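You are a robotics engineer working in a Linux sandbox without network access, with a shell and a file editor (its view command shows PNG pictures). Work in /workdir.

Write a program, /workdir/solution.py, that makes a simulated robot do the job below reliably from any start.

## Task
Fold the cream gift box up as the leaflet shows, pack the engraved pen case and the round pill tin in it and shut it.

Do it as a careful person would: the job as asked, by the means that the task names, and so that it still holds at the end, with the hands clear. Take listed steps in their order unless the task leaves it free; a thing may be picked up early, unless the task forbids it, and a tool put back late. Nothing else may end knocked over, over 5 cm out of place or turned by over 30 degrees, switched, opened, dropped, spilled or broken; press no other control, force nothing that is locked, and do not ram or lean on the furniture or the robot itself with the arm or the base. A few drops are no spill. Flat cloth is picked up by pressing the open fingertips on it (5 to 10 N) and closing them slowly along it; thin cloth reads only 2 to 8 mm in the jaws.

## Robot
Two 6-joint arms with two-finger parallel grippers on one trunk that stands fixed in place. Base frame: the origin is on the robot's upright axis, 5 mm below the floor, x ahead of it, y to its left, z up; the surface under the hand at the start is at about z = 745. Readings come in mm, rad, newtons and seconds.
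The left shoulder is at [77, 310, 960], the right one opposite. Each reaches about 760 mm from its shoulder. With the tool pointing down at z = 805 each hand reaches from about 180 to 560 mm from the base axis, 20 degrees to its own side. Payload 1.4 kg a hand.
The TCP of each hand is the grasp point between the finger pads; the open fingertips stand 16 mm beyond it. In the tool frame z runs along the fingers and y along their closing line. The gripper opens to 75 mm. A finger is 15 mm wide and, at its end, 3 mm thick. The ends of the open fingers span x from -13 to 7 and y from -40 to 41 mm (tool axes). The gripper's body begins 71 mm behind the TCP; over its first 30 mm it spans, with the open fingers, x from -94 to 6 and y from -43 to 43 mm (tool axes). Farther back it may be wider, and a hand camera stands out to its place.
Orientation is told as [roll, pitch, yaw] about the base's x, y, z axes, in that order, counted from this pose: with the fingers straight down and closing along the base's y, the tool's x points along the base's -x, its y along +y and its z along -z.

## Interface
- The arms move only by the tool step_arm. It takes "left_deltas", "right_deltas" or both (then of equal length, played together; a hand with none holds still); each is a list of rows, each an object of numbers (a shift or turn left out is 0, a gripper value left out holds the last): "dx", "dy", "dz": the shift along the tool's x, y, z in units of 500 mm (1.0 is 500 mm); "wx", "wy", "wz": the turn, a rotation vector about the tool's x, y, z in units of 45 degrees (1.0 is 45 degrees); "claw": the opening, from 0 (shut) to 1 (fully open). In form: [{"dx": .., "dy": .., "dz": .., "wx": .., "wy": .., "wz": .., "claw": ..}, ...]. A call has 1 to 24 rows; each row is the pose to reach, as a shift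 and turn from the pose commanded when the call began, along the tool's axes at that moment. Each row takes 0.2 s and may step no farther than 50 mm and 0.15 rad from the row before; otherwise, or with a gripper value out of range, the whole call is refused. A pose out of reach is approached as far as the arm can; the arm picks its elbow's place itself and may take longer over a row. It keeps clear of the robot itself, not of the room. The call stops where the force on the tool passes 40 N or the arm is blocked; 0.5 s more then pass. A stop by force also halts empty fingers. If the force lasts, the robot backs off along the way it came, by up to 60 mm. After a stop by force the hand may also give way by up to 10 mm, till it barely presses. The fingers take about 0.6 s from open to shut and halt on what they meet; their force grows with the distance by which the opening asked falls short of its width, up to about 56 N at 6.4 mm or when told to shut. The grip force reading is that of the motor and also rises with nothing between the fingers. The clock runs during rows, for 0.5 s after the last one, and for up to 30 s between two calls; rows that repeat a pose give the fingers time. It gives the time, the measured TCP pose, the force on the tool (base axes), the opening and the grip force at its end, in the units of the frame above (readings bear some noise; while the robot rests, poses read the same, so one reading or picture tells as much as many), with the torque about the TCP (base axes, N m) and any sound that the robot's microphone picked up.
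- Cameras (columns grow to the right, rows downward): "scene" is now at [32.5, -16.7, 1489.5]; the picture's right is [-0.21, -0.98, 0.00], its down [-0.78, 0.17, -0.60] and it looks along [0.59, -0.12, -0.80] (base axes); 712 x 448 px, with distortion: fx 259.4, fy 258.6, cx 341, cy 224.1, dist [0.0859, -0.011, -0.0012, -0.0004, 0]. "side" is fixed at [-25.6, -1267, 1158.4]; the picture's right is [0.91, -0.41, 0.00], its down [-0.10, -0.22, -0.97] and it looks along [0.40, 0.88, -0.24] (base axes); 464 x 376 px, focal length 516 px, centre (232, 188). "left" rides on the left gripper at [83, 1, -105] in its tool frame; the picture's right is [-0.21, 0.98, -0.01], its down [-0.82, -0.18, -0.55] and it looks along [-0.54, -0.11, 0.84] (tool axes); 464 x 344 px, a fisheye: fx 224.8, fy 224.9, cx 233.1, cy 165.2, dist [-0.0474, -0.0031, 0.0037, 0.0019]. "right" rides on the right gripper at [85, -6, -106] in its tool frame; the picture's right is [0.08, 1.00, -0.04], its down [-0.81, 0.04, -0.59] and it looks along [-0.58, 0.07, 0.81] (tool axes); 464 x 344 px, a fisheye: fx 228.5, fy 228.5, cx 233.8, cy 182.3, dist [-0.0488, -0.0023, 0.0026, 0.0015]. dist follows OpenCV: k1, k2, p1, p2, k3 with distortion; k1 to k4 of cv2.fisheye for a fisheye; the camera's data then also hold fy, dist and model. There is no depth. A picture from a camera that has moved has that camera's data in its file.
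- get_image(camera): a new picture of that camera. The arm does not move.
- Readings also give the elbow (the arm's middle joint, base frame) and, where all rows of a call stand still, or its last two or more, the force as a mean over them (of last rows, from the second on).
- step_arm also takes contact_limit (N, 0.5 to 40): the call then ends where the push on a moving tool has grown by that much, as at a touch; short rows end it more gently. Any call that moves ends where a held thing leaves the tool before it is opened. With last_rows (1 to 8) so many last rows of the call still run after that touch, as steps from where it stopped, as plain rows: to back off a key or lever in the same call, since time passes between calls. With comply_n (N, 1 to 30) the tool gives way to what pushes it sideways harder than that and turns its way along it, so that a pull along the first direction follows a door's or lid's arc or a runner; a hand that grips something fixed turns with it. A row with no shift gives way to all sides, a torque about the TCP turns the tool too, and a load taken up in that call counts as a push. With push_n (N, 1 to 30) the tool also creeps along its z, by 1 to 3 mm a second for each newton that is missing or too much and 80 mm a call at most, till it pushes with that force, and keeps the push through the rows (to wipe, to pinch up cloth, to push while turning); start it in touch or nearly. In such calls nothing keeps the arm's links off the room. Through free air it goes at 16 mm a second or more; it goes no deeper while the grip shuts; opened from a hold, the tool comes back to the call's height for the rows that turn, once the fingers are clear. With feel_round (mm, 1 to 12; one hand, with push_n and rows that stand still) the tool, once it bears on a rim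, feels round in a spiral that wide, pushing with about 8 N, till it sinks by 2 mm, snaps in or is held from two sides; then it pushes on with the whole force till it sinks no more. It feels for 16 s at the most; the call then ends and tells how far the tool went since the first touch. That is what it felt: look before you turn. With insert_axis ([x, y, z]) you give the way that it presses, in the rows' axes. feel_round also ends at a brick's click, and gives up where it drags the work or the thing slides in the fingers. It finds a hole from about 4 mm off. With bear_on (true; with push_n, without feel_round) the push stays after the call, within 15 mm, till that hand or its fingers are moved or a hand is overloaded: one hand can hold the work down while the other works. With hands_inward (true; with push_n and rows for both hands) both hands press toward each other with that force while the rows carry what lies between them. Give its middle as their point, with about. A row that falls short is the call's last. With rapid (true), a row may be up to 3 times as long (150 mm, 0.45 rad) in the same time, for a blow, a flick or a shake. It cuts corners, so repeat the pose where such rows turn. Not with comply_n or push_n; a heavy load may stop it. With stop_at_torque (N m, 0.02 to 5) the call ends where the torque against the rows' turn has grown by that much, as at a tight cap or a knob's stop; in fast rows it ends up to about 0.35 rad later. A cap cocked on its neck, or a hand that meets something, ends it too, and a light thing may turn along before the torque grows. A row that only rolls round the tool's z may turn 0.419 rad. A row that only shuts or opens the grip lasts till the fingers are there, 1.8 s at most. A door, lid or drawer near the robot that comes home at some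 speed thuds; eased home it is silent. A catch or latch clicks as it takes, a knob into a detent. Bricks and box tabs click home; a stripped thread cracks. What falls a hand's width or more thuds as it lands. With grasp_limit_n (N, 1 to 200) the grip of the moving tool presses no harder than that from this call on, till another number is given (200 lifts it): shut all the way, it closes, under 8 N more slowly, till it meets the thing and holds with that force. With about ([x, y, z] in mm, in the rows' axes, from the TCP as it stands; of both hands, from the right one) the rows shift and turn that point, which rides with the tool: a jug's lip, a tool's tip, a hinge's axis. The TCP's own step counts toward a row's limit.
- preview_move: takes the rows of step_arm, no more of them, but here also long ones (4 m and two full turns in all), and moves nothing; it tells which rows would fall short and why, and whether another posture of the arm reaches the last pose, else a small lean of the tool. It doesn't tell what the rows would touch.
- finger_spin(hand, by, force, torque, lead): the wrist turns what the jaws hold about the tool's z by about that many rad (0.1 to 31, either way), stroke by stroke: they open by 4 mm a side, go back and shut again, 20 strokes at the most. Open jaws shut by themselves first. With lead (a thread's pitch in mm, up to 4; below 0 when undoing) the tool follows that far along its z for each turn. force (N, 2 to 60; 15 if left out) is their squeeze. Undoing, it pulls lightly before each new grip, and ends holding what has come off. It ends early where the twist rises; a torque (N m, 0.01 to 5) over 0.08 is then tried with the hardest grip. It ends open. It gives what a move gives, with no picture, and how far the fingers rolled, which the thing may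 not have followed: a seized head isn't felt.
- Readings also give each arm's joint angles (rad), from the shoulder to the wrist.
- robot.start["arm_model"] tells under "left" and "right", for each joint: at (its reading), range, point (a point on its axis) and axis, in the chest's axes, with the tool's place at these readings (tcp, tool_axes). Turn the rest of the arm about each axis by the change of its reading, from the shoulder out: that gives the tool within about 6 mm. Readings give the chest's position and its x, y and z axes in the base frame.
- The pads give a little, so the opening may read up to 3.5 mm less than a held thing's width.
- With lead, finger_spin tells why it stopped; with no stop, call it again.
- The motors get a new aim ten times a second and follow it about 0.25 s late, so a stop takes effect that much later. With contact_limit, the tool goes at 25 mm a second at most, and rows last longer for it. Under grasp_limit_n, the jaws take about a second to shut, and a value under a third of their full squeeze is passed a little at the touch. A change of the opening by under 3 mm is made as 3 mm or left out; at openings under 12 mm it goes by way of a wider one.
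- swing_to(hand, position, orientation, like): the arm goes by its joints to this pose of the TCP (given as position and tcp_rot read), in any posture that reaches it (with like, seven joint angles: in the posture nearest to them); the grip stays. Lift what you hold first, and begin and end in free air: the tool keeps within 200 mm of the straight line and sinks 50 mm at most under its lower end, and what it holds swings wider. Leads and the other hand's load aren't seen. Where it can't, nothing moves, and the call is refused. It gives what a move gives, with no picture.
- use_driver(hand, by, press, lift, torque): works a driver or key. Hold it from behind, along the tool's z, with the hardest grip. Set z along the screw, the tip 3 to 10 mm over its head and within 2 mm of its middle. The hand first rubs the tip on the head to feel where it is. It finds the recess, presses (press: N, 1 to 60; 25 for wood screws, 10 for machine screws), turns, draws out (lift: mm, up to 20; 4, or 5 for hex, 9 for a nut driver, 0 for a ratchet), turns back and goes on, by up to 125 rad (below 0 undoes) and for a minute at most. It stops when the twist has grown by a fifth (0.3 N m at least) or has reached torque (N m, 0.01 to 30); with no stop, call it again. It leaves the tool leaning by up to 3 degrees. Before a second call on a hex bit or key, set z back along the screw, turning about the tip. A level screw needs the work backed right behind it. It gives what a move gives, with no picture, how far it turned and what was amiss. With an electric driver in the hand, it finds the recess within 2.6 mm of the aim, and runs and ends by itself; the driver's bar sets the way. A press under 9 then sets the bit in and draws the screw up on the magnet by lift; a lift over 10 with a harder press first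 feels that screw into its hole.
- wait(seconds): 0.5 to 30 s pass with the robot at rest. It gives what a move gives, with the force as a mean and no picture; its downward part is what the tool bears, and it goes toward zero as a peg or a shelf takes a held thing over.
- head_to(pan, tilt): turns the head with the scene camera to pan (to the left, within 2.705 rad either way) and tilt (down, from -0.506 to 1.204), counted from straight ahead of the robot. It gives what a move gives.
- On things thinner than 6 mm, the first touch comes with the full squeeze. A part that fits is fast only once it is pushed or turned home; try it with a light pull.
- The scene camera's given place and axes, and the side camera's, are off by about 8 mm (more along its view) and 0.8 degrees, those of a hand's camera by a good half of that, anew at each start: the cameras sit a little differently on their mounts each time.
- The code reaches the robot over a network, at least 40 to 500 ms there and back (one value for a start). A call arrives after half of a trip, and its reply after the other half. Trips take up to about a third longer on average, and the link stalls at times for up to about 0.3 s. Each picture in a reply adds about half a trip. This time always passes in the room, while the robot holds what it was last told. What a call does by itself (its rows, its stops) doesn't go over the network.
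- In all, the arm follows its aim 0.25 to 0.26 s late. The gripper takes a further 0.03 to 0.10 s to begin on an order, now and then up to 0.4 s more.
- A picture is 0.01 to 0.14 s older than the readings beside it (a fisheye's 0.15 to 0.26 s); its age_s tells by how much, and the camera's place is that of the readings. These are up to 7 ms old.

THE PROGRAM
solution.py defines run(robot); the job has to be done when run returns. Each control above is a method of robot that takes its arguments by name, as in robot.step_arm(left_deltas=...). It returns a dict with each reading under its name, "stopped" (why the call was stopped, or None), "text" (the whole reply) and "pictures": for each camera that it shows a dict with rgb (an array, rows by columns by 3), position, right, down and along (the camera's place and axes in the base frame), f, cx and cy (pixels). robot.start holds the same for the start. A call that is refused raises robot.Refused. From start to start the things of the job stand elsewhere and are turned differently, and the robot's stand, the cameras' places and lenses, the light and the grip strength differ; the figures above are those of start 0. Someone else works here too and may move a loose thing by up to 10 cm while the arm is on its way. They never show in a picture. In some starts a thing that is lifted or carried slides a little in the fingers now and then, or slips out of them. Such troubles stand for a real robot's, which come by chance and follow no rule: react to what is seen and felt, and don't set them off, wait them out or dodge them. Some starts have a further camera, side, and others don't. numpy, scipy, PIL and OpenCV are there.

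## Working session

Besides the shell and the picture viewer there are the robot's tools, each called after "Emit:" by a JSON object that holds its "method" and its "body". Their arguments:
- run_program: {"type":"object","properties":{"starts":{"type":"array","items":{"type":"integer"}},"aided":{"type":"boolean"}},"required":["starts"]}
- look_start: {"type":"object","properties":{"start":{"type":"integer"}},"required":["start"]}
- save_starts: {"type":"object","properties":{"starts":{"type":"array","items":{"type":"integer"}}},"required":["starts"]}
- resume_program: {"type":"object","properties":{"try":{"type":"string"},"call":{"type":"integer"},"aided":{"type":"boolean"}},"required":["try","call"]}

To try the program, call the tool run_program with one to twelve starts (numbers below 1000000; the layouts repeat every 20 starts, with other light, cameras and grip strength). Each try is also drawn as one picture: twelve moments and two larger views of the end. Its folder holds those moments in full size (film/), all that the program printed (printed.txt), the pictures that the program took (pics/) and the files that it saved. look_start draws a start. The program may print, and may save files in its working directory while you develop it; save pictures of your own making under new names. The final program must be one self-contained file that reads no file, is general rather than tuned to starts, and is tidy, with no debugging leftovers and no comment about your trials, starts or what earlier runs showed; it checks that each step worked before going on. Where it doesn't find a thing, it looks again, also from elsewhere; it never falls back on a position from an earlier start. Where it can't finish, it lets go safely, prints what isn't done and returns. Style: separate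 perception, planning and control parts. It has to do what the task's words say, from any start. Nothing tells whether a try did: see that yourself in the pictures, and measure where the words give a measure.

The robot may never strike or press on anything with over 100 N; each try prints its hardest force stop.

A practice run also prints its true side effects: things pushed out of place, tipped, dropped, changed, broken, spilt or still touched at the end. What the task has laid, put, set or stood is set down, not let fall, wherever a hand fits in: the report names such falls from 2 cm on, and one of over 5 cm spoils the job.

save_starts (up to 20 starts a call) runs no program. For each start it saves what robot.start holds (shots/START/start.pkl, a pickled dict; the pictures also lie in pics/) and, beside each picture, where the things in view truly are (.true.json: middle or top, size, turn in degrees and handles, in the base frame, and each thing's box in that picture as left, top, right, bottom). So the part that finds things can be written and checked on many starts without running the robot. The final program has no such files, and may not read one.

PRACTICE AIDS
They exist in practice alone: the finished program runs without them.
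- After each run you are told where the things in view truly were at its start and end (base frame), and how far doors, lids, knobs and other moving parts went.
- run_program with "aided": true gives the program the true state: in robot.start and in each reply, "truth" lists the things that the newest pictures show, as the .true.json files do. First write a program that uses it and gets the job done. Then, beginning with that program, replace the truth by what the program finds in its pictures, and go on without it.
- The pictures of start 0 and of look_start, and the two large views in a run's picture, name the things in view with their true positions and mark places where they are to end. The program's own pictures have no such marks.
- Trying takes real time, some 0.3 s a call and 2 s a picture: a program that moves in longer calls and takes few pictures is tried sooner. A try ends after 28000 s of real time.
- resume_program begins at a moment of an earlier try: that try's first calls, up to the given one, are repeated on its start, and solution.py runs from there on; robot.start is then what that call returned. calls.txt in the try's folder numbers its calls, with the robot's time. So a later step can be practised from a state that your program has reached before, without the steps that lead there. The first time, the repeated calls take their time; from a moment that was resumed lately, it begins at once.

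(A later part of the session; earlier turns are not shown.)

```bash
cd /workdir/dev && cat plan.py
```

```text
# ======================================================================================
# Planning: the strokes that a hand could make
# ======================================================================================

SIDES = ("side+", "side-")
EARS = ("front ear+", "front ear-", "back ear+", "back ear-")
FRONT = ("front", "top", "inner")
WINGS = ("wing+", "wing-")


class Stroke:
    """A way for one hand: key aims with the box's shape at each, and what its fingers may touch."""

    def __init__(self, hand, keys, touch=(), cost=0.0, **details):
        self.hand, self.keys, self.touch, self.cost = hand, keys, touch, cost
        self.aims = [aim for aim, _ in keys]
        self.margin, self.balls = -np.inf, None
        vars(self).update(details)


def drags(shapes, spots):
    """The ends of the finger pads press on a spot (panel, x, y, cost) and take it along."""
    for hand, (name, x, y, cost), spin, lean in product(HANDS, spots, range(-135, 136, 45), (0, 15, -15, 30, -30)):
        def key(shape, push=0.0, name=name, spot=(x, y, CARD / 2), rot=tilt(EZ, spin) @ tilt(EY, lean) @ TOOL_DOWN):
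            return Aim(shape.point(name, spot) + EZ * 7 * abs(rot[2, 0]), rot, 14, -push * EZ)

        first, last = ((key(shape).moved(50 * EZ), shape) for shape in (shapes[0], shapes[-1]))
        yield Stroke(hand, [first, *((key(shape, 10), shape) for shape in shapes), last], shapes[0].lying,
                     cost + abs(lean) / 5, key=key, shapes=shapes)


def holds(shapes, spots, force, first=None):
    """Shut fingers press on a spot (panel, x, y, cost) and go with it; first is the shape before they do."""
    first = first or shapes[0]
    lying = set.intersection(*(set(shape.lying) for shape in shapes))
    for hand, (name, x, y, cost), lean, swing in product(HANDS, spots, (20, 30, 42), (0, 30, 60, -30)):
        side = 1 if hand == "left" else -1
        rot = tilt(EZ, side * swing) @ tilt(EX, -side * lean) @ TOOL_DOWN

        def key(shape, push=0.0, name=name, spot=(x, y, 0), rot=rot):
            return Aim(shape.point(name, spot) + EZ * CARD / 2, rot, 0, -push * EZ)

        away = 30 * (EZ - rot[:, 2])
        keys = [(key(first).moved(away), first)] + [(key(shape, force), shape) for shape in shapes]
        yield Stroke(hand, keys, lying | {name}, cost + (lean > 40) * force / 2, key=key, first=first, shapes=shapes)


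def rolls(box, name):
    """One fingertip on a flat panel beside its crease and one against its edge roll it up."""
    panel, flat = box.panels[name], box.folded({name: 0})
    origin, axes = np.r_[flat.frame(name)[0][:2], box.origin[2] + CARD], box.flat_axes(name)
    edge = panel.outline[panel.outline[:, 0] > panel.length - 1, 1]
    raised = {angle: box.folded({name: angle}) for angle in (34, 28, 17, 14)}
    for hand, along, sign, top in product(HANDS, (0, 0.25, -0.25, 0.55, -0.55), (1, -1), (34, 28)):
        place = edge.mean() + along * (20 if name == "inner" else np.ptp(edge) / 2)

        def pose(angle, lift, span, gap, force=0.0, place=place, grip=pointing(-EZ, sign * EX)):
            rot = axes @ tilt(EY, -angle)
            return Aim(origin + axes @ [-2, place, lift] + rot[:, 0] * span / 2, rot @ grip, gap, -force * EZ)

        span = panel.length + 8
        keys = [(pose(-4, 30, span, span), box), (pose(-4, 0, span, span, 24), box),
                (pose(top, 0, span - 7, span - 7, 20), raised[top]), (pose(top - 12, 40, span + 9, span + 9), raised[top / 2])]
        yield Stroke(hand, keys, [*flat.lying, name, panel.parent], abs(along) * 4 + (34 - top) / 2,
                     pose=pose, top=top, length=panel.length)


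def bearing(box, name, along, face, depth):
    """Where a fingertip is when the finger, whose face runs along `face`, bears on a panel's outside."""
    origin, axes = box.frame(name)
    edge = origin + axes @ [box.panels[name].length, along, -CARD / 2]
    return edge + depth * (face if face @ axes[:, 2] < 0 else -axes[:, 0])


def course(box, name, stations):
    """Shapes that lead through the stations' angles, in steps of about 2 mm at the panel's edge."""
    shapes, edge = [box], [box.panels[name].length, 0, 0]
    for angles in stations:
        start, end = shapes[-1], shapes[-1].folded(angles)
        count = int(0.575 * np.linalg.norm(end.point(name, edge) - start.point(name, edge))) + 1
        shapes += [start.toward(end, (k + 1) / count) for k in range(count)]
    return shapes


def hooks(shapes, name, offsets):
    """One finger hooks under a lifted panel's edge and pushes it through a course."""
    box, axes = shapes[0], shapes[0].flat_axes(name)
    depth = min(box.panels[name].length / 4, box.lift(name) - 1.5)
    rest = box.folded({name: max(0.5 * shapes[-1].angles[name], box.angles[name])})
    for hand, along, sign, lean, cant in product(HANDS, offsets, (1, -1), (10, 18, 26), (0, 15, -15, 30, -30)):
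        rot = axes @ tilt(EY, lean) @ tilt(EX, cant) @ pointing(-EZ, sign * EX)

        def key(shape, force, along=along, sign=sign, lean=lean, rot=rot):
            tip = bearing(shape, name, along, axes @ tilt(EY, lean) @ -EZ, depth) + EZ * 6 * abs(rot[2, 0])
            jam = np.interp(shape.slope(name), (35, 55, 75), (12 - lean / 5, 4, 0)) * (force > 0)
            return Aim(tip - rot[:, 1] * sign * 25, rot, 50, shape.frame(name)[1] @ [-jam, 0, force])

        ready, clear = key(box, 0).moved(axes[:, 0] * 9), key(rest, 0).moved(axes[:, 0] * 5)
        keys = [(ready.moved(EZ * 35), box), (ready, box)] + [(key(s, 8), s) for s in shapes[::-len(shapes) // 3][::-1]]
        keys += [(clear, rest), (clear.moved(EZ * 45), rest)]
        yield Stroke(hand, keys, [*box.lying, name], abs(along) / 20 + abs(cant) / 10 + (26 - lean) / 2, key=key, shapes=shapes)


def curls(shapes):
    """One fingertip rolls the inner wall over into the box while the other finger stays outside."""
    box, axes = shapes[0], shapes[0].flat_axes("inner")
    home = box.folded(dict.fromkeys(FRONT, 90))
    for hand, sign, cant in product(HANDS, (1, -1), (0, 15, -15)):
        def key(shape, force, gap=None, sign=sign, cant=cant):
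            angle = shape.slope("inner")
            gap = np.interp(angle, (100, 160), (30, 66)) if gap is None else gap
            rot = axes @ tilt(EY, np.interp(angle, (60, 130), (35, 0))) @ tilt(EX, cant) @ pointing(-EZ, sign * EX)
            tip = shape.point("inner", [box.panels["inner"].length - 16, 0, -CARD / 2 - np.interp(angle, (120, 180), (3, 0))])
            return Aim(tip + rot[:, 1] * sign * gap / 2, rot, gap, force * shape.frame("inner")[1][:, 2])

        ready = key(box, 0).moved(axes[:, 0] * 14)
        keys = [(ready.moved(EZ * 40), box), (ready, box)] + [(key(s, 10), s) for s in shapes[::-len(shapes) // 3][::-1]]
        keys += [(key(home, 0, 10), home), (key(home, 0, 30).moved(EZ * 70), home)]
        yield Stroke(hand, keys, ("base", *FRONT), abs(cant) / 5, key=key, shapes=shapes, home=home)


def pinches(name, grips, shapes, depth, pushes=None, touch=()):
    """Shut fingers carry a panel through some shapes. A grip is a point, the fingers' way and a cost."""
    pushes = pushes or [np.zeros(3)] * len(shapes)
    for hand, sign, (point, way, cost) in product(HANDS, (1, -1), grips):
        def key(shape, gap, back=0.0, push=(0, 0, 0), point=point, local=pointing([*way, 0], sign * EZ)):
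            origin, axes = shape.frame(name)
            return Aim(origin + axes @ ([*point, 0] - local[:, 2] * back), axes @ local, gap, push)

        keys = [(key(shapes[0], 28, depth + 25), shapes[0]), (key(shapes[0], 28), shapes[0])]
        keys += [(key(shape, CARD, 0, push), shape) for shape, push in zip(shapes[1:], pushes[1:])]
        keys += [(key(shapes[-1], 24, depth + 25), shapes[-1])]
        yield Stroke(hand, keys, (name, shapes[0].panels[name].parent, *touch), cost,
                     key=key, shapes=shapes, pushes=pushes, along=point[1], entry=[keys[1][0]] * 2)


def edge_grips(box, name, depth, offsets=(0,), slants=(0, 0.3, -0.3, 0.6, -0.6)):
    return [((box.panels[name].length - depth, along), (-np.cos(slant), np.sin(slant)), abs(slant) * 10 + abs(along) / 20)
            for slant in slants for along in offsets]


def scoops(box, name, shapes, pushes):
    """Pinches whose lower finger first slides along the table under the panel's lifted edge."""
    out, lifted, halfway = box.flat_axes(name)[:, 0], shapes[0].frame(name)[1], box.toward(shapes[0], 0.5)
    for pinch in pinches(name, edge_grips(box, name, 22, (0, 30, -30)), shapes, 22, pushes):
        grip, up = pinch.aims[1], lifted[:, 2]
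        edge = box.point(name, [box.panels[name].length, pinch.along, 0])
        edge[2] = box.origin[2] + 2.5 + 7 * abs(grip.rot[2, 0])
        before, under = (grip.but(tip=edge + out * reach + up * 14) for reach in (12, -10))
        entry = [before, before.but(push=-1.5 * EZ), under.but(push=-1.5 * EZ),
                 grip.but(tip=bearing(halfway, name, pinch.along, -lifted[:, 0], 22) + up * 14), grip.moved(up * 12.4), grip.but(gap=8)]
        yield Stroke(pinch.hand, [(before.moved(40 * EZ), box), (under, box)] + pinch.keys[1:], pinch.touch, pinch.cost,
                     key=pinch.key, shapes=shapes, pushes=pushes, entry=entry)


def closed(box, lid, flap=None):
    return box.folded({"back": 90, "lid": lid, "flap": flap or box.angles["flap"], **dict.fromkeys(WINGS, 90)})


def closers(box):
    """Shut fingers lift the lid; then one finger on the lid and one on the back wall bend it over."""
    axes, rim = box.flat_axes("lid"), box.panels["lid"].length - 25
    upright = box if box.slope("lid") > 75 else box.folded({"back": 80, "lid": max(box.angles["lid"], 8)})
    for hand, sign, cant in product(HANDS, (1, -1), (0, 15, -15)):
        def key(shape, press=0.0, shove=0.0, radius=55.0, lean=None, off=0.0, sign=sign, cant=cant):
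            tip, gap = shape.point("lid", [radius, 0, -CARD / 2 - 1 - off]), 0.0
            if lean is None:
                heel = (shape.point("back", [box.size[2] - 10, 0, -CARD / 2]) - tip) @ axes
                lean, gap = min(np.degrees(np.arctan2(-heel[2], heel[0])), 45), min(np.linalg.norm(heel), OPENING)
            rot = axes @ tilt(EY, lean) @ tilt(EX, cant) @ pointing(-EZ, sign * EX)
            return Aim(tip + rot[:, 1] * sign * gap / 2, rot, gap, press * shape.frame("lid")[1][:, 2] - shove * axes[:, 0])

        if upright is box:
            keys, lifting = [(key(box, off=25), box), (key(box), box)], []
        else:
            lifting = [key(box.toward(upright, k), 1, 0, rim, 70 - 20 * k) for k in np.linspace(0, 1, 5)]
            keys = [(key(box, 0, 0, rim + 60, 70, 10), box), (key(box, 0, 0, rim, 70, 6), box), (lifting[-1], upright), (key(upright), upright)]
        keys += [(key(closed(box, lid), press, shove), closed(box, lid)) for lid, press, shove in ((66, 3, 7), (90, 8, 5))]
        keys += [(key(closed(box, 90), radius=50).moved(40 * EZ), closed(box, 90, 90))]
        yield Stroke(hand, keys, ("lid", "back", "flap", *EARS), abs(cant) / 3, key=key, upright=upright, lifting=lifting)


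def tuckers(box):
    """Shut fingers back up the front wall and then bend the lid's flap in behind it."""
    axes = box.flat_axes("front")
    for hand, spin, cant, lean in product(HANDS, (0, 180, 90, -90), (0, 15, -15, 30, -30), (60, 50)):
        def key(shape, name, radius, force=0.0, off=0.0, rot=axes @ tilt(EY, lean) @ tilt(EX, cant) @ tilt(EZ, spin) @ pointing(-EZ, EX)):
            return Aim(shape.point(name, [radius, 0, -CARD / 2]) + axes[:, 0] * off, rot, 0, -force * axes[:, 0])

        keys = [(key(box, "front", 30, 0, 35), box), (key(box, "front", 25), closed(box, 62, 65))]
        keys += [(key(closed(box, lid, 105), "flap", 20, 6), closed(box, lid, 105)) for lid in (62, 79)]
        keys += [(key(closed(box, 90), "lid", box.panels["lid"].length - 15).moved(45 * EZ), closed(box, 90, 90))]
        yield Stroke(hand, keys, ("lid", "flap", *FRONT, *EARS), abs(cant) / 5 + (60 - lean) / 3 + (spin % 180) / 30, key=key)


# ======================================================================================
# Planning: the choices for each step, as one list of strokes for each hand that it takes
# ======================================================================================

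def front_shapes(*rows):
    return [dict(zip(FRONT, row)) for row in rows]


def base_spots(*places):
    return [("base", 0, y, abs(y - places[0]) / 20) for y in places]


def to_lift_edge(name, box):
    return [rolls(box, name)]


def to_raise_side(name, box):
    shapes = course(box, name, [{name: angle} for angle in (75, 130, 147) if angle > box.angles[name]])
    spots = [("base", x * box.panels[name].axes[0, 0], y, 0) for x in (0, -30) for y in (-35, 0, 35)]
    return hooks(shapes, name, (20, -20, 50, -50)), holds([box, shapes[-1]], spots, 22)


def to_turn_ear(name, most, box):
    panel = box.panels[name]
    up = panel.axes[0, 1] * np.sign(panel.hinge[0])
    point = panel.length - 9, up * ((panel.outline[:, 1] * up).max() - 22)
    grips = [(point, (-np.sin(slant), -up * np.cos(slant)), abs(slant - 0.3) * 10) for slant in (0, 0.15, 0.3, 0.5)]
    shapes = [box] + [box.folded({panel.parent: 87, name: a}) for a in (max(50, box.angles[name]), 105, most, 92)]
    spots = [("lid", box.panels["lid"].length / 2, 0, 0), ("inner", box.size[2] / 2, 0, 0)]
    return pinches(name, grips, shapes, 22), holds([box], spots, 10)


def to_raise_front(box):
    shapes = [box.folded(angles) for angles in front_shapes((20, 5, 16), (50, 5, 14), (88, 5, 14), (48, 0, 5))]
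    pushes = [force * shape.frame("front")[1][:, 2] for force, shape in zip((0, 1, 3, 0), shapes)]
    return scoops(box, "inner", shapes, pushes), holds([box, shapes[2]], base_spots(30, 0, -30), 20)


def to_crease_top(box):
    depth = box.panels["inner"].length + 4.5
    shapes = [box.folded(angles) for angles in [{"inner": 4}] + front_shapes((35, 45, 4), (24, 110, 4), (36, 64, 4))]
    pushes = [force * shape.frame("front")[1][:, 2] for force, shape in zip((0, -5, -7, 0), shapes)]
    return (pinches("inner", edge_grips(box, "inner", depth, slants=(0,)), shapes, depth, pushes, ["front"]),
            holds([box], [("back", 22, 0, 0)], 18))


def to_curl_inner(box):
    stations = [row for row in ((72, 66, 13), (86, 80, 26)) if sum(row) > box.slope("inner")] + [(86, 92, 45)]
    shapes = course(box, "inner", front_shapes(*stations))
    return curls(shapes), holds([box, shapes[-1]], base_spots(30, 0, -30), 15)


def to_press_tabs(curl):
    presses = list(holds([curl.home], [("top", STRIP / 2, y, abs(y) / 20) for y in (35, -35, 60, -60)], 28))
    for press in presses:
        press.cost += 8 * abs(press.aims[0].rot[:, 0] @ curl.home.rot[:, 0])
        press.touch = (*FRONT, *EARS)
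    return [Stroke(curl.hand, curl.keys[-2:-1], curl.touch)], presses


def to_raise_back(box):
    shapes = [box.folded({"back": angle}) for angle in (max(38 - box.angles["flap"], 8), 45, 86, 45, 20)]
    pushes = [force * shape.frame("lid")[1][:, 0] for force, shape in zip((0, 1, 2, 0, 0), shapes)]
< truncated lines 261-317 >
...ing, box):
    reach = np.abs((thing.corners() - box.point("base", [0, -3, 0])) @ box.rot).max(0)
    return (reach[:2] < box.size[:2] / 2 - [11, 16]).all()


# ======================================================================================
# Planning: choosing strokes, places for the box and ways through the air
# ======================================================================================

ENOUGH = 25.0
READY = np.array([-0.3, 0.05, 1.25, 1.25, 1.57, 0.0])


class Places:
    """Many places (x, y, yaw) for the box, to which whatever goes with it can be moved at once."""

    def __init__(self, box, places):
        self.box, self.places = box, places
        self.rots = Rot.from_rotvec(np.outer(places[:, 2] - box.yaw, EZ)).as_matrix()
        self.shifts = np.column_stack([places[:, :2], np.full(len(places), box.origin[2])]) - self.rots @ box.origin

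    def moved(self, balls, which=slice(None)):
        points = balls[:, :3] @ self.rots[which].transpose(0, 2, 1) + self.shifts[which, None]
        return np.concatenate([points, np.broadcast_to(balls[:, 3:], (*points.shape[:2], 1))], -1)

    def box_at(self, index):
        return self.box.placed([*self.places[index, :2], self.box.origin[2]], self.places[index, 2])


def leeway(q, spare):
    """How far joint angles are from the ends of the arm's reach, roughly in mm."""
    return np.minimum((np.minimum(q - JOINT_RANGE[:, 0], JOINT_RANGE[:, 1] - q).min(-1) - 0.03) * 200, (spare - 3) * 1.5)


class Planner:
    """Picks the ways that keep the arms within their ranges and clear of everything."""

    DECK_EDGE, DECK_MIDDLE, DECK_HALF = 170.0, 822.0, 33.0

    def __init__(self, models, world):
        self.models, self.world = models, world
        self.chance = np.random.default_rng(0)

    def balls(self, hand, q, gap):
        return arm_balls(hand, q, self.models[hand].aim(q, gap))

    def off_furniture(self, balls):
        """How far balls are from the robot's deck and from the leaflet."""
        p, r, table = balls[..., :3], balls[..., 3], self.world.table
        gaps = np.hypot(np.maximum(p[..., 0] - self.DECK_EDGE, 0), np.maximum(abs(p[..., 2] - self.DECK_MIDDLE) - self.DECK_HALF, 0)) - 12
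        if table and table.leaflet:
            middle, axes, half = table.leaflet
            gaps = np.minimum(gaps, np.linalg.norm(np.maximum(abs((p - middle) @ axes) - half, 0), axis=-1) - 5 - self.world.doubt)
        return (gaps - r).min(-1)

    def off_things(self, balls, touch=()):
        return min([apart(balls[FINGERS * (name in touch):], thing.balls) for name, thing in self.world.things.items()], default=ENOUGH)

    def on_table(self, balls):
        """How far fingertips that are down on the table are from its edge."""
        tips = balls[..., [0, FINGERS // 2], :3]
        return np.where(tips[..., 2] < self.world.box.origin[2] + 10, -beyond(tips[..., :2], self.world.table.outline), ENOUGH).min(-1)

    @staticmethod
    def off_box(balls, box, touch=()):
        p, r = balls[:, :3], balls[:, 3]
        slack = np.where(np.arange(len(r)) < FINGERS, 10.0, 0.0) - r
        gaps = box.distances(p) + slack
        gaps[[name in touch for name in box.panels], :FINGERS] = ENOUGH
        return min(gaps.min(), (p[:, 2] - box.origin[2] + slack)[r > 4].min() * 1.5)

    def rate(self, stroke, floor=0.0):
        """Notes a stroke's smallest margin, unless that is under the floor."""
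        hand, postures, margin, swept = stroke.hand, [], ENOUGH, []
        for aim in stroke.aims:
            q, spare = self.models[hand].joints(aim)
            postures.append([q, q + levers(hand, q, TIP) @ aim.push / JOINT_STIFFNESS] if aim.push.any() else [q])
            margin = min(margin, leeway(np.array(postures[-1]), spare).min())
            if margin < floor:
                return False
        for (aim, box), posture in zip(stroke.keys, postures):
            balls = [arm_balls(hand, posture[0], aim)] + [self.balls(hand, q, aim.gap) for q in posture[1:]]
            margin = min(margin, self.off_furniture(balls[0]), self.off_furniture(balls[-1]) + 5,
                         self.off_things(balls[0], stroke.touch), self.off_box(balls[0], box, stroke.touch),
                         self.on_table(balls[0]) if aim.push.any() else ENOUGH)
            if margin < floor:
                return False
            swept += [b[b[:, 3] > 4] for b in balls]
        stroke.margin, stroke.balls = margin, np.vstack(swept)
        return True

    def ranked(self, strokes, count):
        best = []
        for stroke in sorted(strokes, key=lambda s: s.cost):
            floor = best[-1].margin - best[-1].cost + stroke.cost if len(best) == count else 0.0
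            if floor >= ENOUGH:
                break
            if self.rate(stroke, max(floor, 0.0)):
                best = sorted(best + [stroke], key=lambda s: s.cost - s.margin)[:count]
        return best

    def choose(self, choices, vary=0.0):
        """The best stroke for each hand that a step takes, and their margin. With vary, chance has a say."""
        works, *helps = [list(strokes) for strokes in choices]
        for stroke in works:
            stroke.cost += self.chance.uniform(0, vary)
        works = self.ranked(works, 20 if helps else 1)
        if not works or not helps:
            return works, works[0].margin if works else -1
        best, score = ([], -1), -np.inf
        for work, hold in product(works, self.ranked(helps[0], 50)):
            margin, cost = min(work.margin, hold.margin), work.cost + hold.cost
            if work.hand != hold.hand and margin - cost > score:
                cost += max(abs(np.cross(aim.tip - hold.aims[1].tip, aim.push)[2]) for aim in work.aims) / 50
                margin = min(margin, apart(work.balls, hold.balls) - 12) if margin - cost > score else 0
                if margin > 0 and margin - cost > score:
                    best, score = ([work, hold], margin), margin - cost
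        return best

    def screen(self, strokes, places):
        """A quick guess at how good each hand's best stroke would be with the box at each of the places."""
        best = {hand: np.full(len(places.places), -np.inf) for hand in HANDS}
        for stroke in sorted(strokes, key=lambda s: s.cost):
            shapes = [hand_balls(aim) for aim in stroke.aims]
            own = min(self.off_box(balls, box, stroke.touch) for balls, (_, box) in zip(shapes, stroke.keys))
            floor = np.maximum(best[stroke.hand] + stroke.cost, 0)
            margin = np.full(len(floor), min(own, ENOUGH))
            for aim in stroke.aims:
                live = np.flatnonzero(margin > floor)
                pose = places.rots[live] @ aim.pos + places.shifts[live], places.rots[live] @ aim.rot
                margin[live] = np.minimum(margin[live], leeway(*self.models[stroke.hand].rough_joints(*pose)))
            for aim, balls in zip(stroke.aims, shapes):
                live = np.flatnonzero(margin > floor)
                moved = places.moved(balls, live)
                margin[live] = np.minimum(margin[live], np.minimum(self.off_furniture(moved), self.on_table(moved) if aim.push.any() else ENOUGH))
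            best[stroke.hand] = np.where(margin > floor, margin - stroke.cost, best[stroke.hand])
        return np.array([best[hand] for hand in HANDS])

    def stands(self, places):
        """How far the box, at each place, is from the furniture and from tipping off the table."""
        box = places.box
        feet = [[*box.origin + box.rot @ [x * box.size[0], y * box.size[1], 0], 0] for x in (0.3, -0.3) for y in (0.5, -0.8)]
        return np.minimum(self.off_furniture(places.moved(box.balls)), -beyond(places.moved(np.array(feet))[..., :2], self.world.table.outline).max(-1))

    def better_places(self, step):
        """Places for the box at which a step looks possible, the most promising first."""
        box = self.world.box
        square = np.pi * np.round(box.yaw / np.pi)
        home = np.array([375, 60 * np.cos(square), square])
        places = home + self.chance.normal(size=(2500, 3)) * [55, 110, 0.4]
        places = Places(box, np.vstack([home, places[self.stands(Places(box, places)) > 6][:1200]]))
        scores = [self.screen(strokes, places) for strokes in step(box)]
        score = np.minimum(scores[0], scores[-1][::-1] + 5).max(0) if len(scores) > 1 else scores[0].max(0)
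        for centre in (home, [*box.origin[:2], box.yaw]):
            score -= np.linalg.norm((places.places - centre) * [1, 0.6, 200], axis=1) / 40
        for thing in self.world.things.values():
            score -= 8 * (apart(places.moved(box.balls), thing.balls) < 30)
        while np.isfinite(score).any():
            best = score.argmax()
            yield places.box_at(best)
            score -= 6 * np.exp(-(((places.places - places.places[best]) / [25, 70, 0.2]) ** 2).sum(1))
            score[best] = -np.inf

    def sweep(self, goal):
        """What the box passes through on its way to a goal, or None if furniture is in that way."""
        box = self.world.box
        way = Places(box, np.linspace([*box.origin[:2], box.yaw], [*goal.origin[:2], goal.yaw], 9))
        gaps = self.stands(way)
        return way.moved(box.balls)[1:].reshape(-1, 4) if gaps.min() >= min(gaps[0] - 1, 0) else None

    def rearrangement(self, step, wanted):
        """Where the box has to go for a step, how it gets there, and the space that the things have to leave."""
        box, bare, best = self.world.box, Planner(self.models, self.world.without_things()), None
        transport = to_carry if max(box.angles[name] for name in SIDES) > 55 else to_drag
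        for count, goal in enumerate(islice(self.better_places(step), 20)):
            swept = self.sweep(goal)
            strokes, margin = bare.choose(step(goal)) if swept is not None else ([], -1)
            for stop in (goal, box.toward(goal, 0.5)) if margin > wanted else ():
                moves = bare.choose(transport(stop, box))[0]
                taken = np.vstack([swept] + [stroke.balls for stroke in strokes + moves])
                if moves and all(self.spare_spots(name, taken) for name, thing in self.world.things.items() if in_the_way(thing, box, taken)):
                    wanted, best = margin, (stop, transport, taken)
                    break
            if best and wanted > 12 - count:
                break
        return best

    def thing_move(self, name, goals, vary):
        """A stroke to the first goal within reach, or else to a place from which a goal is within reach."""
        def way(start, goal):
            return self.choose([to_move_thing(name, start, goal, self.world.box)], vary)[0]

        def targets():
            yield from goals[::len(goals) // 15 + 1]
            yield from (stop for stop in self.spare_spots(name, self.world.box.balls) if goals and way(stop, goals[0]))

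        for target in targets():
            strokes = way(self.world.things[name], target)
            if strokes:
                return strokes[0]
        raise Failed(f"the {name} is out of reach")

    def lookouts(self):
        """Aims from which the hands' cameras overlook the table."""
        for y, hand in product((400, 150), HANDS):
            aim = Aim([340, y if hand == "left" else -y, self.world.box.origin[2] + 200], tilt(EY, -30) @ TOOL_DOWN)
            if self.rate(Stroke(hand, [(aim, self.world.box)])):
                yield hand, aim

    def spare_spots(self, name, taken):
        """Places for a thing on its side of the table that are clear of some balls; the best first."""
        world, thing, rated = self.world, self.world.things[name], []
        taken = np.vstack([taken, world.box.balls] + [t.balls for t in world.things.values() if t is not thing])
        for x, y, yaw in product(range(270, 560, 35), range(250, 640, 35), [0] if thing.round else [thing.yaw, 0]):
            spot = thing.placed([x, np.copysign(y, thing.centre[1] - world.box.origin[1]), world.box.origin[2]], yaw)
            gap = min(apart(spot.balls, taken), self.off_furniture(spot.balls), -beyond(spot.balls[:, :2], world.table.outline).max() - 20)
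            if gap > 28 and world.box.distances(spot.centre[None]).min() > 20:
                rated.append((np.linalg.norm(spot.centre - thing.centre) / 3 - min(gap, 100), spot))
        return [spot for _, spot in sorted(rated, key=lambda pair: pair[0])]

    def viewpoints(self, hand, count):
        """Postures, as unlike as can be, from which the hand's camera sees much of the blank."""
        box, chance, postures = self.world.box, self.chance, []
        for _ in range(6000):
            rot = tilt(EZ, chance.uniform(0, 360)) @ tilt(EY, chance.uniform(0, 50)) @ tilt(EZ, chance.uniform(0, 360)) @ TOOL_DOWN
            aim = Aim(box.point("base", chance.uniform([-140, -300, 55], [140, 190, 120])), rot)
            sights = (box.balls[:, :3] - aim.pos) @ rot - [84, 0, -105]
            seen = np.mean(sights @ [-0.45, 0, 0.89] > 0.77 * np.linalg.norm(sights, axis=1))
            own_side = aim.tip[1] * (1 if hand == "left" else -1) > -130
            if seen > 0.25 and own_side and len(postures) < 10 * count and self.rate(Stroke(hand, [(aim, box)]), 20):
                postures.append(self.models[hand].joints(aim)[0])
        chosen, weights = [READY], np.array([1.5, 1.5, 1.5, 1, 1, 0.6])
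        for _ in range(min(count, len(postures))):
            chosen.append(max(postures, key=lambda q: np.linalg.norm((q - chosen) * weights, axis=1).min()))
        for i in range(1, len(chosen)):
            chosen[i:] = sorted(chosen[i:], key=lambda q, last=chosen[i - 1]: np.abs(q - last).sum())
        return [self.models[hand].aim(q, 0) for q in chosen[1:]]

    def route(self, hand, start, goal, gap, box, blocker):
        """Joint angles that lead from a start to a goal, round the box and the other arm."""
        def clear(q):
            balls = self.balls(hand, q, gap)
            return min(self.off_furniture(balls), self.off_things(balls), apart(balls, blocker) - 12,
                       self.off_box(balls, box) if box else ENOUGH)

        def free(q0, q1):
            return all(clear(q) >= needed for q in np.linspace(q0, q1, int(np.abs(q1 - q0) @ [16, 16, 12, 8, 7, 4]) + 2))

        most = needed = min(ENOUGH, clear(start), clear(goal)) - 2
        if free(start, goal):
            return [start, goal]
        for eased, spread in product((0, 5, 10), np.linspace(0.05, 0.8, 250)):
            needed = most - eased
            vias = [np.clip(start + (goal - start) * share + (self.chance.normal(size=6) * 0.7 - np.eye(6)[1]) * spread,
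                            JOINT_RANGE[:, 0] + 0.3, JOINT_RANGE[:, 1] - 0.1) for share in np.sort(self.chance.random(2))]
            route = [start, *vias, goal]
            if min(map(clear, vias)) >= needed and all(map(free, route, route[1:])):
                return route
        return None
```

```bash
cd /workdir/dev && sed -n 258,318p plan.py && cat ctl.py job.py
```

```text
def to_raise_back(box):
    shapes = [box.folded({"back": angle}) for angle in (max(38 - box.angles["flap"], 8), 45, 86, 45, 20)]
    pushes = [force * shape.frame("lid")[1][:, 0] for force, shape in zip((0, 1, 2, 0, 0), shapes)]
    return scoops(box, "flap", shapes, pushes), holds([box, shapes[2]], base_spots(-50, -20, 10), 18)


def to_fold_on_lid(name, most, box):
    pressed = box.folded({"base": -box.angles["back"], "lid": 0})
    shapes = course(pressed, name, [{name: angle} for angle in (75, 130) if box.angles[name] < angle < most] + [{name: most}])
    spots = [("lid", box.panels["lid"].length / 2 - x, y, 0) for x in (35, 0) for y in (0, 30, -30)]
    return hooks(shapes, name, (0, 20, -20)), holds([pressed, shapes[-1]], spots, 22, box)


def to_shut(box):
    return closers(box), tuckers(box)


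def to_carry(goal, box):
    shapes = [box.toward(goal, share) for share in (0, 0.5, 1)]
    return [[stroke for name in SIDES if box.angles[name] > 55
             for stroke in pinches(name, edge_grips(box, name, 22, (0, 35, -35)), shapes, 22)]]


def to_drag(goal, box):
    shapes = [box.toward(goal, share) for share in (0, 0.5, 1)]
    return (drags(shapes, [("base", x, box.size[1] / 2 - 35, abs(x) / 20) for x in (0, 50, -50)]),
            drags(shapes, [("lid", box.size[1] / 2, y, abs(y) / 20) for y in (0, 50, -50)]))


def to_move_thing(name, thing, goal, box):
    """A thing is taken across its width, lifted just over what is in its way and set down."""
    way = np.linspace(thing.centre, goal.centre, 30)
    near = np.linalg.norm(box.balls[:, None, :2] - way[:, :2], axis=-1).min(1) < thing.size[0] / 2 + 15
    level = max(box.balls[near, 2].max(initial=0), thing.centre[2]) + 20
    spins = product(range(0, 360, 30), range(0, 360, 45)) if thing.round else product((0, 180), (0, 180))
    for hand, (first, last), lean in product(HANDS, spins, (0, 15, -15, 30, -30, 45, -45)):
        def stroke(seen, hand=hand, first=first, last=last, lean=lean):
            low, grip = EZ * (3 + 9 * abs(np.sin(np.radians(lean)))), tilt(EY, lean) @ TOOL_DOWN
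            yaw = seen.yaw + np.pi * np.round((thing.yaw - seen.yaw) / np.pi)
            take = Aim(seen.centre + low, turn(EZ, yaw) @ tilt(EZ, first) @ grip, min(thing.size[1] + 26, OPENING))
            put = Aim(goal.centre + low, goal.rot @ tilt(EZ, last) @ grip, thing.size[1] + 12)
            lifted, over = (aim.but(tip=[*aim.tip[:2], level + low[2]], gap=thing.size[1]) for aim in (take, put))
            aims = [take.moved(70 * EZ), take, lifted, lifted.toward(over, 0.5), over, put, put.moved(70 * EZ)]
            return Stroke(hand, [(aim, box) for aim in aims], (name, *box.lying), abs(lean) / 5 + take.angle_to(put), goal=goal, redrawn=stroke)

        if np.cos(thing.yaw - goal.yaw + np.radians(first - last)) > -0.8:
            yield stroke(thing)


def seat(name, box):
    """Where a thing is to lie in the box."""
    along = box.size[1] * (0.16 if THINGS[name].round else -0.22)
    return THINGS[name].placed(box.point("base", [0, along, CARD / 2]), box.yaw)


def in_the_way(thing, box, taken):
    return apart(thing.balls, taken) < np.clip(apart(thing.balls, box.balls), 8, 18) and not packed(thing, box)


def packed(thing, box):
    reach = np.abs((thing.corners() - box.point("base", [0, -3, 0])) @ box.rot).max(0)


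# ======================================================================================
# Control
# ======================================================================================

class Stopped(Exception):
    """A move was cut short."""


class Failed(Exception):
    """A step can't be done or didn't work."""


def subdivided(ways, parts):
    """Cuts the legs of the hands' ways alike, each into as many parts as any hand needs."""
    rows = {hand: [] for hand in ways}
    for legs in zip(*(zip(way, way[1:]) for way in ways.values())):
        count = int(np.ceil(max(1, *(parts(*leg) for leg in legs))))
        for hand, (start, end) in zip(ways, legs):
            rows[hand] += [start.toward(end, k / count) for k in range(1, count)] + [end]
    return rows


class Arms:
    """Moves the fingertips along true paths, allowing for the joints' errors, friction and give."""

    FRICTION = np.array([0.0045, 0.014, 0.009, 0.007, 0.009, 0.008])
    DROOP = np.array([0.0, 0.0, 0.002, 0.0, 0.0, 0.0])

    def __init__(self, robot):
        self.robot, self.clicks = robot, 0
        self.models = {hand: ArmModel(hand) for hand in HANDS}
        self.drive = {hand: np.zeros(6) for hand in HANDS}
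        self.read(robot.start)
        self.sent = {hand: self.command(hand, self.q[hand], OPENING) for hand in HANDS}
        self.aim = {hand: self.at(hand) for hand in HANDS}

    def read(self, reply):
        self.reply = reply
        self.q = {hand: np.delete(reply[hand + "_joint angles"], 2) for hand in HANDS}
        self.clicks += sum(line.count("click") for line in reply["text"].splitlines() if "heard" in line)

    @staticmethod
    def command(hand, q, gap):
        pos, rot = forward(hand, q)
        return Aim(pos + rot @ TIP, rot, gap)

    def gap(self, hand):
        return float(np.clip(self.reply[hand + "_finger_gap"], 0, OPENING))

    def pull(self, hand):
        """Which way each motor pulls, from -1 to 1."""
        return np.tanh((inverse(hand, self.sent[hand].pos, self.sent[hand].rot)[0] - self.q[hand]) / 0.004)

    def at(self, hand):
        return self.models[hand].aim(self.q[hand], self.gap(hand), self.pull(hand))

    def joints(self, hand, aim):
        return self.models[hand].joints(aim)[0]

    def balls(self, hand):
        return arm_balls(hand, self.q[hand], self.at(hand))

    def shortfall(self, hand):
        """The push that would bring the fingertips to where they are aimed."""
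        arms = levers(hand, self.q[hand], TIP)
        return np.linalg.solve(arms.T @ (arms / JOINT_STIFFNESS[:, None]), self.aim[hand].tip - self.at(hand).tip)

    def move(self, ways, step=30.0, rest=0, **options):
        """Leads the hands through their aims together; step is the longest row in mm."""
        def parts(start, end):
            return max(np.linalg.norm(end.tip - start.tip) / step, start.angle_to(end) / min(0.1, step / 100),
                       abs(end.gap - start.gap) / 25, np.linalg.norm(end.push - start.push) / 2.5)

        ways = {hand: way if isinstance(way, list) else [way] for hand, way in ways.items()}
        legs = max(map(len, ways.values()))
        rows = subdivided({hand: [self.aim[hand]] + way + way[-1:] * (legs - len(way)) for hand, way in ways.items()}, parts)
        self.play({hand: aims + aims[-1:] * rest for hand, aims in rows.items()}, **options)

    def travel(self, hand, route, gap):
        """Moves a hand through free air along a list of joint angles."""
        aims = []
        for start, end in zip(route, route[1:]):
            count = int(max(np.abs(end - start)[:3].sum() / 0.085, np.abs(end - start).sum() / 0.14)) + 1
            aims += [self.models[hand].aim(q, gap) for q in np.linspace(start, end, count + 1)[1:]]
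        self.play({hand: aims})

    def play(self, aims, **options):
        """Sends one row for each aim, or more where the robot's limits ask for it."""
        rows = subdivided({hand: [self.sent[hand]] + [self.advance(hand, aim) for aim in way] for hand, way in aims.items()},
                          lambda start, end: max(np.linalg.norm(end.pos - start.pos) / 48, start.angle_to(end) / 0.145))
        for first in range(0, max(map(len, rows.values())), 24):
            deltas = {hand + "_deltas": self.deltas(hand, way[first:first + 24]) for hand, way in rows.items()}
            self.read(self.robot.step_arm(**deltas, **options))
            short = [hand for hand in HANDS if self.reply["stopped"] or hand + " hand out of reach" in self.reply["text"]]
            for hand in short:
                self.sent[hand] = self.command(hand, self.q[hand], self.gap(hand))
            if short:
                self.aim.update({hand: self.at(hand) for hand in {*short, *rows}})
                raise Stopped(self.reply["stopped"] or "out of reach")

    def advance(self, hand, aim):
        """Takes on the next aim and gives the pose that has to be asked for."""
        q = self.joints(hand, aim)
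        self.drive[hand] = np.clip(self.drive[hand] + (q - self.joints(hand, self.aim[hand])) / 0.002, -1, 1)
        self.aim[hand] = aim
        q = q + self.drive[hand] * (self.FRICTION + self.models[hand].play) - self.DROOP
        q = q + levers(hand, q, TIP) @ aim.push / JOINT_STIFFNESS
        return self.command(hand, np.clip(q, JOINT_RANGE[:, 0] + 0.02, JOINT_RANGE[:, 1] - 0.02), np.clip(aim.gap, 0, OPENING))

    def deltas(self, hand, commands):
        start, self.sent[hand] = self.sent[hand], commands[-1]
        rows = [[*(c.pos - start.pos) @ start.rot / 500, *rotvec(start.rot.T @ c.rot) / (np.pi / 4), np.clip(c.gap / OPENING, 0, 1)]
                for c in commands]
        return [dict(zip(("dx", "dy", "dz", "wx", "wy", "wz", "claw"), map(float, row))) for row in rows]

    def pause(self):
        self.read(self.robot.wait(seconds=0.5))

    def settle(self, hand):
        """Makes the robot's commanded pose agree with the one kept here, which a stop upsets."""
        with suppress(self.robot.Refused):
            sent = self.sent[hand]
            self.read(self.robot.swing_to(hand=hand, position=sent.pos.tolist(), orientation=to_rpy(sent.rot).tolist()))


# ======================================================================================
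# The job
# ======================================================================================

class Job:
    """Takes the leaflet's steps in their order and looks after each whether it worked."""

    def __init__(self, robot):
        self.world, self.arms = World(), Arms(robot)
        self.eyes = Eyes(robot, self.arms, self.world)
        self.planner = Planner(self.arms.models, self.world)
        self.hands = Hands(self.arms, self.planner, self.world)
        self.stages = {"finding the blank and the things": self.survey,
                       "raising the sides": self.raise_sides,
                       "turning the ears in": self.turn_ears,
                       "rolling the front wall in": self.lock_front,
                       "folding the lid's wings and flap": self.fold_lid,
                       "packing the pen case and the pill tin": self.pack,
                       "shutting the lid": self.shut}

    def angle(self, name):
        return self.world.box.angles[name]

    @staticmethod
    def until(done, tries, complaint, enough=None):
        """Counts tries until something is done; after the last one, it has to be good enough at least."""
        for attempt in range(tries):
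            if done():
                return
            yield attempt
        if not (enough or done)():
            raise Failed(complaint)

    def carry_out(self, strokes, perform, expected):
        try:
            self.hands.hover(strokes[-1])
            if self.eyes.box_moved():
                self.hands.park(strokes[-1].hand)
                expected = self.world.box
            else:
                perform(*strokes)
        except Stopped:
            self.hands.let_go()
        self.eyes.track(expected)

    def do(self, step, perform, outcome, attempt):
        strokes = self.arrange(step, min(4 * attempt, 12))
        self.carry_out(strokes, perform, self.world.box.folded(outcome))

    def arrange(self, step, vary=0):
        """The strokes for a step; the box is first moved to a better place if that is needed."""
        for wanted in (5, 2, 0, 0):
            strokes, margin = self.planner.choose(step(self.world.box), vary)
            if margin > wanted or not self.make_room(step, max(margin + 2, 0)):
                break
        else:
            strokes = self.planner.choose(step(self.world.box), vary)[0]
        if not strokes:
            raise Failed("there is no room for the hands")
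        return strokes

    def make_room(self, step, wanted):
        move = self.planner.rearrangement(step, wanted)
        if move is None:
            return False
        goal, transport, taken = move
        for name in THINGS:
            for attempt in self.until(lambda: not in_the_way(self.world.things[name], self.world.box, taken), 5, f"the {name} is in the way"):
                self.move_thing(name, self.planner.spare_spots(name, taken), attempt)
        strokes = self.planner.choose(transport(goal, self.world.box))[0]
        if strokes:
            self.carry_out(strokes, self.hands.drag if transport is to_drag else self.hands.pinch, goal)
        return True

    def find_thing(self, name, near=None):
        near = near or self.world.things.get(name)
        if (near and self.eyes.find_thing(name, near=near)) or self.eyes.find_thing(name):
            return
        self.world.things.pop(name, None)
        for hand, aim in self.planner.lookouts():
            self.hands.go(hand, aim)
            found = self.eyes.find_thing(name, hand)
            self.hands.park(hand)
            if found:
                return
        raise Failed(f"the {name} is nowhere to be seen")

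    def move_thing(self, name, goals, attempt):
        """Takes a thing, after a close look at it, to the first of the goals that can be reached."""
        expected = None
        try:
            stroke = self.planner.thing_move(name, goals, 3 * attempt)
            self.hands.hover(stroke)
            if self.eyes.find_thing(name, stroke.hand, self.world.things[name]) or attempt > 1:
                stroke = stroke.redrawn(self.world.things[name])
                self.hands.hover(stroke)
                self.hands.move_thing(stroke)
                expected = stroke.goal
            self.hands.park(stroke.hand)
        except Stopped:
            self.hands.let_go()
        self.find_thing(name, expected)
        self.eyes.track(self.world.box)

    def survey(self):
        self.hands.let_go()
        for _ in self.until(lambda: not self.world.doubt, 4, "the blank is not seen clearly"):
            if self.eyes.find_blank():
                views = [view for hand in HANDS for view in self.look_round(hand)]
                if not self.eyes.box_moved():
                    self.eyes.learn(views)
        self.arms.aim = {hand: self.arms.at(hand) for hand in HANDS}
        for name in THINGS:
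            self.find_thing(name)

    def look_round(self, hand):
        for aim in self.planner.viewpoints(hand, 14):
            try:
                self.hands.go(hand, aim)
                yield self.eyes.through(hand)
            except Stopped:
                self.hands.let_go()
        self.hands.park(hand)

    def lift_edge(self, name):
        """Brings a flat panel's edge off the table, far enough for a finger to get under it."""
        for attempt in self.until(lambda: self.world.box.lift(name) > 7.5, 12, f"the {name} stays flat"):
            self.do(partial(to_lift_edge, name), self.hands.roll, {name: 14}, attempt)

    def raise_sides(self):
        def room(name):
            lifted = self.world.box.folded({name: 14})
            return min(self.planner.choose(to_lift_edge(name, self.world.box))[1], self.planner.choose(to_raise_side(name, lifted))[1])

        for name in sorted(SIDES, key=room, reverse=True):
            for attempt in self.until(lambda: self.angle(name) > 70, 5, f"the {name} doesn't stand", lambda: self.angle(name) > 58):
                self.lift_edge(name)
                self.do(partial(to_raise_side, name), self.hands.hook, {name: 82}, attempt)

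    def turn_ears(self):
        for name in EARS:
            for attempt in self.until(lambda: self.angle(name) > 80, 4, f"the {name} doesn't stay in", lambda: self.angle(name) > 70):
                self.do(partial(to_turn_ear, name, 157 + 10 * (self.angle(name) > 65)), self.hands.pinch, {name: 90}, attempt)

    def lock_front(self):
        def locked():
            return self.angle("front") > 80 and self.world.box.slope("inner") > 230

        for attempt in self.until(locked, 10, "the front wall doesn't lock"):
            if self.angle("front") < 22:
                self.lift_edge("inner")
                self.do(to_raise_front, self.hands.pinch, dict(zip(FRONT, (46, 1, 10))), attempt)
            elif self.world.box.slope("inner") < 85:
                self.do(to_crease_top, self.hands.pinch, dict(zip(FRONT, (40, 50, 10))), attempt // 3)
            else:
                self.do(to_curl_inner, self.hands.curl, {**dict(zip(FRONT, (89, 81, 98))), **dict.fromkeys(SIDES, 89)}, attempt // 3)

    def fold_lid(self):
        for attempt in self.until(lambda: self.world.box.slope("lid") > 9, 4, "the back wall doesn't come up"):
            for name in (*WINGS, "flap"):
                self.lift_edge(name)
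            self.do(to_raise_back, self.hands.pinch, {"back": 20}, attempt)
        for name, most, rest in ((WINGS[0], 154, 95), (WINGS[1], 154, 95), ("flap", 100, 55)):
            for attempt in self.until(lambda: self.angle(name) > rest - 11, 4, f"the {name} doesn't stay up", lambda: self.angle(name) > rest - 17):
                self.do(partial(to_fold_on_lid, name, most + 6 * attempt), self.hands.hook, {name: rest}, attempt)

    def pack(self):
        self.arrange(to_shut)
        for name in [*THINGS] * 2:
            self.find_thing(name)
            for attempt in self.until(lambda: packed(self.world.things[name], self.world.box), 6, f"the {name} is not in the box"):
                self.move_thing(name, [seat(name, self.world.box)], attempt)

    def shut(self):
        def is_shut():
            return self.world.box.slope("lid") > 174 and self.angle("flap") > 78

        for attempt in self.until(is_shut, 4, "the lid doesn't stay shut"):
            self.do(to_shut, self.hands.shut, {"back": 90, "lid": 91, "flap": 89}, attempt)


def run(robot):
    job = Job(robot)
    remaining = list(job.stages)
    try:
        while remaining:
            job.stages[remaining[0]]()
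            remaining.pop(0)
    except (Failed, Stopped, robot.Refused) as trouble:
        job.hands.let_go()
        print(f"Stopped because {trouble}. Not done: {'; '.join(remaining)}.")
    else:
        print("The box is folded, packed and shut.")
```

```bash
cd /workdir/dev && sed -n 1,175p shape.py
```

```text
def beads(start, end, count, radius):
    shares = np.arange(count)[:, None] / max(count - 1, 1)
    return (1 - shares) * [*start, radius] + shares * [*end, radius]


def finger_balls(side):
    rows = []
    for depth, count in ((3, 2), (14, 3), (28, 4), (45, 4), (65, 4)):
        half = 1.5 + 0.115 * depth
        rows.append(beads([7 - half, side * half, 16 - depth], [half - 8 - 1.05 * depth, side * half, 16 - depth], count, half))
    return np.vstack(rows + [[[-92, side * 9, -56, 10]]])


FINGER_BALLS = np.vstack([finger_balls(1), finger_balls(-1)])
FINGERS = len(FINGER_BALLS)
HAND_BALLS = np.vstack([beads([x, -29, -86], [x, 29, -86], 3, 19) for x in (-8, -44, -80)]
                       + [beads([-44, 0, -120], [-44, 0, -180], 3, 34), beads([0, 0, -150], [62, 0, -120], 4, 10),
                          [[88, 0, -112, 21]]])


def hand_balls(aim):
    balls = np.vstack([FINGER_BALLS, HAND_BALLS])
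    balls[:FINGERS, 1] += np.sign(balls[:FINGERS, 1]) * aim.gap / 2
    balls[:, :3] = aim.pos + balls[:, :3] @ aim.rot.T
    return balls


def arm_balls(hand, q, aim):
    """The arm's shape as balls (x, y, z, radius), the fingers first."""
    points, axes = chain(hand, q)[:2]
    shoulder, elbow, cuff, wrist = points[1:5]
    knee = elbow + turn(axes[1], q[1] + q[2] - np.pi / 2) @ [0, 0, 60]
    motor = wrist + axes[4] * (55 if hand == "left" else -55)
    return np.vstack([hand_balls(aim), beads(motor, cuff, 3, 38), beads(cuff, knee, 7, 32),
                      beads(elbow, (elbow + shoulder) / 2, 3, 48)])


def apart(one, two):
    """The gap between two sets of balls; the first may be a list of such sets."""
    square = (one[..., :3] ** 2).sum(-1)[..., None] + (two[:, :3] ** 2).sum(1) - 2 * one[..., :3] @ two[:, :3].T
    return (np.sqrt(np.maximum(square, 0)) - one[..., 3:] - two[:, 3]).min((-2, -1))


# ======================================================================================
# Models: the box and the things
# ======================================================================================

CARD = 3.2
STRIP = 2 * CARD
TABS = (0.15, 0.41)


class Panel:
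    """A flat part of the blank. Its axes: x away from its crease, y along it, z to the box's inside."""

    def __init__(self, parent, hinge, out, outline):
        self.parent = parent
        self.hinge = np.array([*hinge, 0.0])
        self.axes = np.column_stack([[*out, 0], np.cross(EZ, [*out, 0]), EZ]).astype(float)
        outline = (np.array(outline, float) - hinge) @ self.axes[:2, :2]
        middle = outline - outline.mean(0)
        self.outline = outline[np.argsort(np.arctan2(middle[:, 1], middle[:, 0]))]
        self.length = self.outline[:, 0].max()
        normals, offsets = borders(self.outline)
        self.planes = np.vstack([np.resize(np.column_stack([normals, 0 * offsets, offsets]), (5, 4)), [0, 0, 1, 0]])


def cut_panels(width, depth, height):
    """The blank's panels, with x across the box and y toward its front wall."""
    a, b, h = width / 2, depth / 2, height
    lid, flap, rim, wing = -b - h, -b - h - depth + 10, b + h + STRIP, a - 4.3
    ear, ear_end, tall = b - 3.3, b - 3 + 0.313 * width, a + h - 1.5

    def both(*points):
        return [(s * x, y) for x, y in points for s in (1, -1)]

    panels = {"base": Panel(None, (0, 0), (1, 0), both((a, b), (a, -b))),
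              "front": Panel("base", (0, b), (0, 1), both((a, b), (a, b + h))),
              "top": Panel("front", (0, b + h), (0, 1), both((a - 3, b + h), (a - 3, rim))),
              "inner": Panel("top", (0, rim), (0, 1), both((a - 3, rim), (a - 5, rim + h - 0.4))),
              "back": Panel("base", (0, -b), (0, -1), both((a - 2, -b), (a - 2, lid))),
              "lid": Panel("back", (0, lid), (0, -1), both((wing, lid), (wing, flap))),
              "flap": Panel("lid", (0, flap), (0, -1), both((a - 10, flap), (a - 21.5, flap - h + 9)))}
    for s, mark in ((1, "+"), (-1, "-")):
        for name, parent, hinge, out, outline in (
                ("side", "base", (a, 0), (1, 0), [(a, ear), (a + h, ear), (a + h, -ear), (a, -ear)]),
                ("front ear", "side" + mark, (a + h / 2, ear), (0, 1),
                 [(a + 3, ear), (a + 3, ear_end), (tall - 10, ear_end), (tall, ear_end - 20), (tall, ear)]),
                ("back ear", "side" + mark, (a + h / 2, -ear), (0, -1),
                 [(a + 3, -ear), (a + 3, lid - 2), (tall - 10, lid - 2), (tall, lid + 19), (tall, -ear)]),
                ("wing", "lid", (wing, (lid + flap) / 2), (1, 0),
                 [(wing, lid - 3), (wing + 19, lid - 15), (wing + h - 8.5, lid - 47), (wing + h - 8.5, flap + 23),
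                  (wing, flap + 7.5)])):
            panels[name + mark] = Panel(parent, *(np.multiply(p, (s, 1)) for p in (hinge, out, outline)))
    return panels


class Box:
    """The blank: its size, where its base lies, and each crease's angle in degrees."""

    def __init__(self, size, origin, yaw, angles=None, panels=None):
        self.size, self.origin, self.yaw = np.array(size, float), np.array(origin, float), yaw
        self.rot = turn(EZ, yaw)
        self.panels = panels or cut_panels(*size)
        self.angles = {**dict.fromkeys(self.panels, 0.0), **(angles or {})}
        tipped, arm = self.rot @ turn(EX, -np.radians(self.angles["base"])), EY * self.size[1] / 2
        self.frames = {"base": (self.origin + EZ * CARD / 2 + (tipped - self.rot) @ arm, tipped)}

    def folded(self, angles):
        return Box(self.size, self.origin, self.yaw, {**self.angles, **angles}, self.panels)

    def toward(self, end, share):
        angles = {name: a + (end.angles[name] - a) * share for name, a in self.angles.items()}
        return Box(self.size, self.origin + (end.origin - self.origin) * share,
                   self.yaw + (end.yaw - self.yaw) * share, angles, self.panels)

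    def placed(self, origin, yaw):
        return Box(self.size, origin, yaw, self.angles, self.panels)

    def frame(self, name):
        if name not in self.frames:
            panel = self.panels[name]
            parent = self.panels[panel.parent]
            origin, rot = self.frame(panel.parent)
            flat = rot @ parent.axes.T
            self.frames[name] = (origin + flat @ (panel.hinge - parent.hinge),
                                 flat @ panel.axes @ turn(EY, -np.radians(self.angles[name])))
        return self.frames[name]

    def point(self, name, local):
        origin, rot = self.frame(name)
        return origin + np.asarray(local, float) @ rot.T

    def corners(self, name):
        outline = self.panels[name].outline
        return self.point(name, np.column_stack([outline, np.zeros(len(outline))]))

    def overhanging(self, eye):
        """The panels whose face toward the eye is upright or looks down, and so takes on the table's colour."""
        frames = {name: self.frame(name) for name in self.panels}
        return [name for name, (origin, axes) in frames.items() if axes[2, 2] * np.sign((eye - origin) @ axes[:, 2]) < 0.35]

    def slabs(self, names=None):
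        return [np.vstack([self.corners(name) + self.frame(name)[1][:, 2] * side for side in (CARD / 2, -CARD / 2)])
                for name in (self.panels if names is None else names)]

    def slope(self, name):
        """How far a panel has turned from flat, together with the panels that it hangs on."""
        return self.angles[name] + (self.slope(self.panels[name].parent) if name != "base" else 0)

    def lift(self, name):
        """How high a panel's free edge is off the table."""
        return self.point(name, [self.panels[name].length, 0, -CARD / 2])[2] - self.origin[2]

    def flat_axes(self, name):
        return self.rot @ self.panels[name].axes

    @cached_property
    def lying(self):
        return [name for name in self.panels if self.corners(name)[:, 2].max() < self.origin[2] + 7]

    @cached_property
    def planes(self):
        normals = [panel.planes[:, :3] @ self.frame(name)[1].T for name, panel in self.panels.items()]
        offsets = [panel.planes[:, 3] + n @ self.frame(name)[0] for n, (name, panel) in zip(normals, self.panels.items())]
        return np.stack(normals, 1), np.stack(offsets, 1)[..., None]

    @cached_property
    def balls(self):
        corners = [self.corners(name) for name in self.panels]
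        return np.vstack([beads(a, b, int(np.linalg.norm(b - a) / 30) + 2, 2)[1:]
                          for c in corners for a, b in zip(c, np.roll(c, 1, 0))])
```

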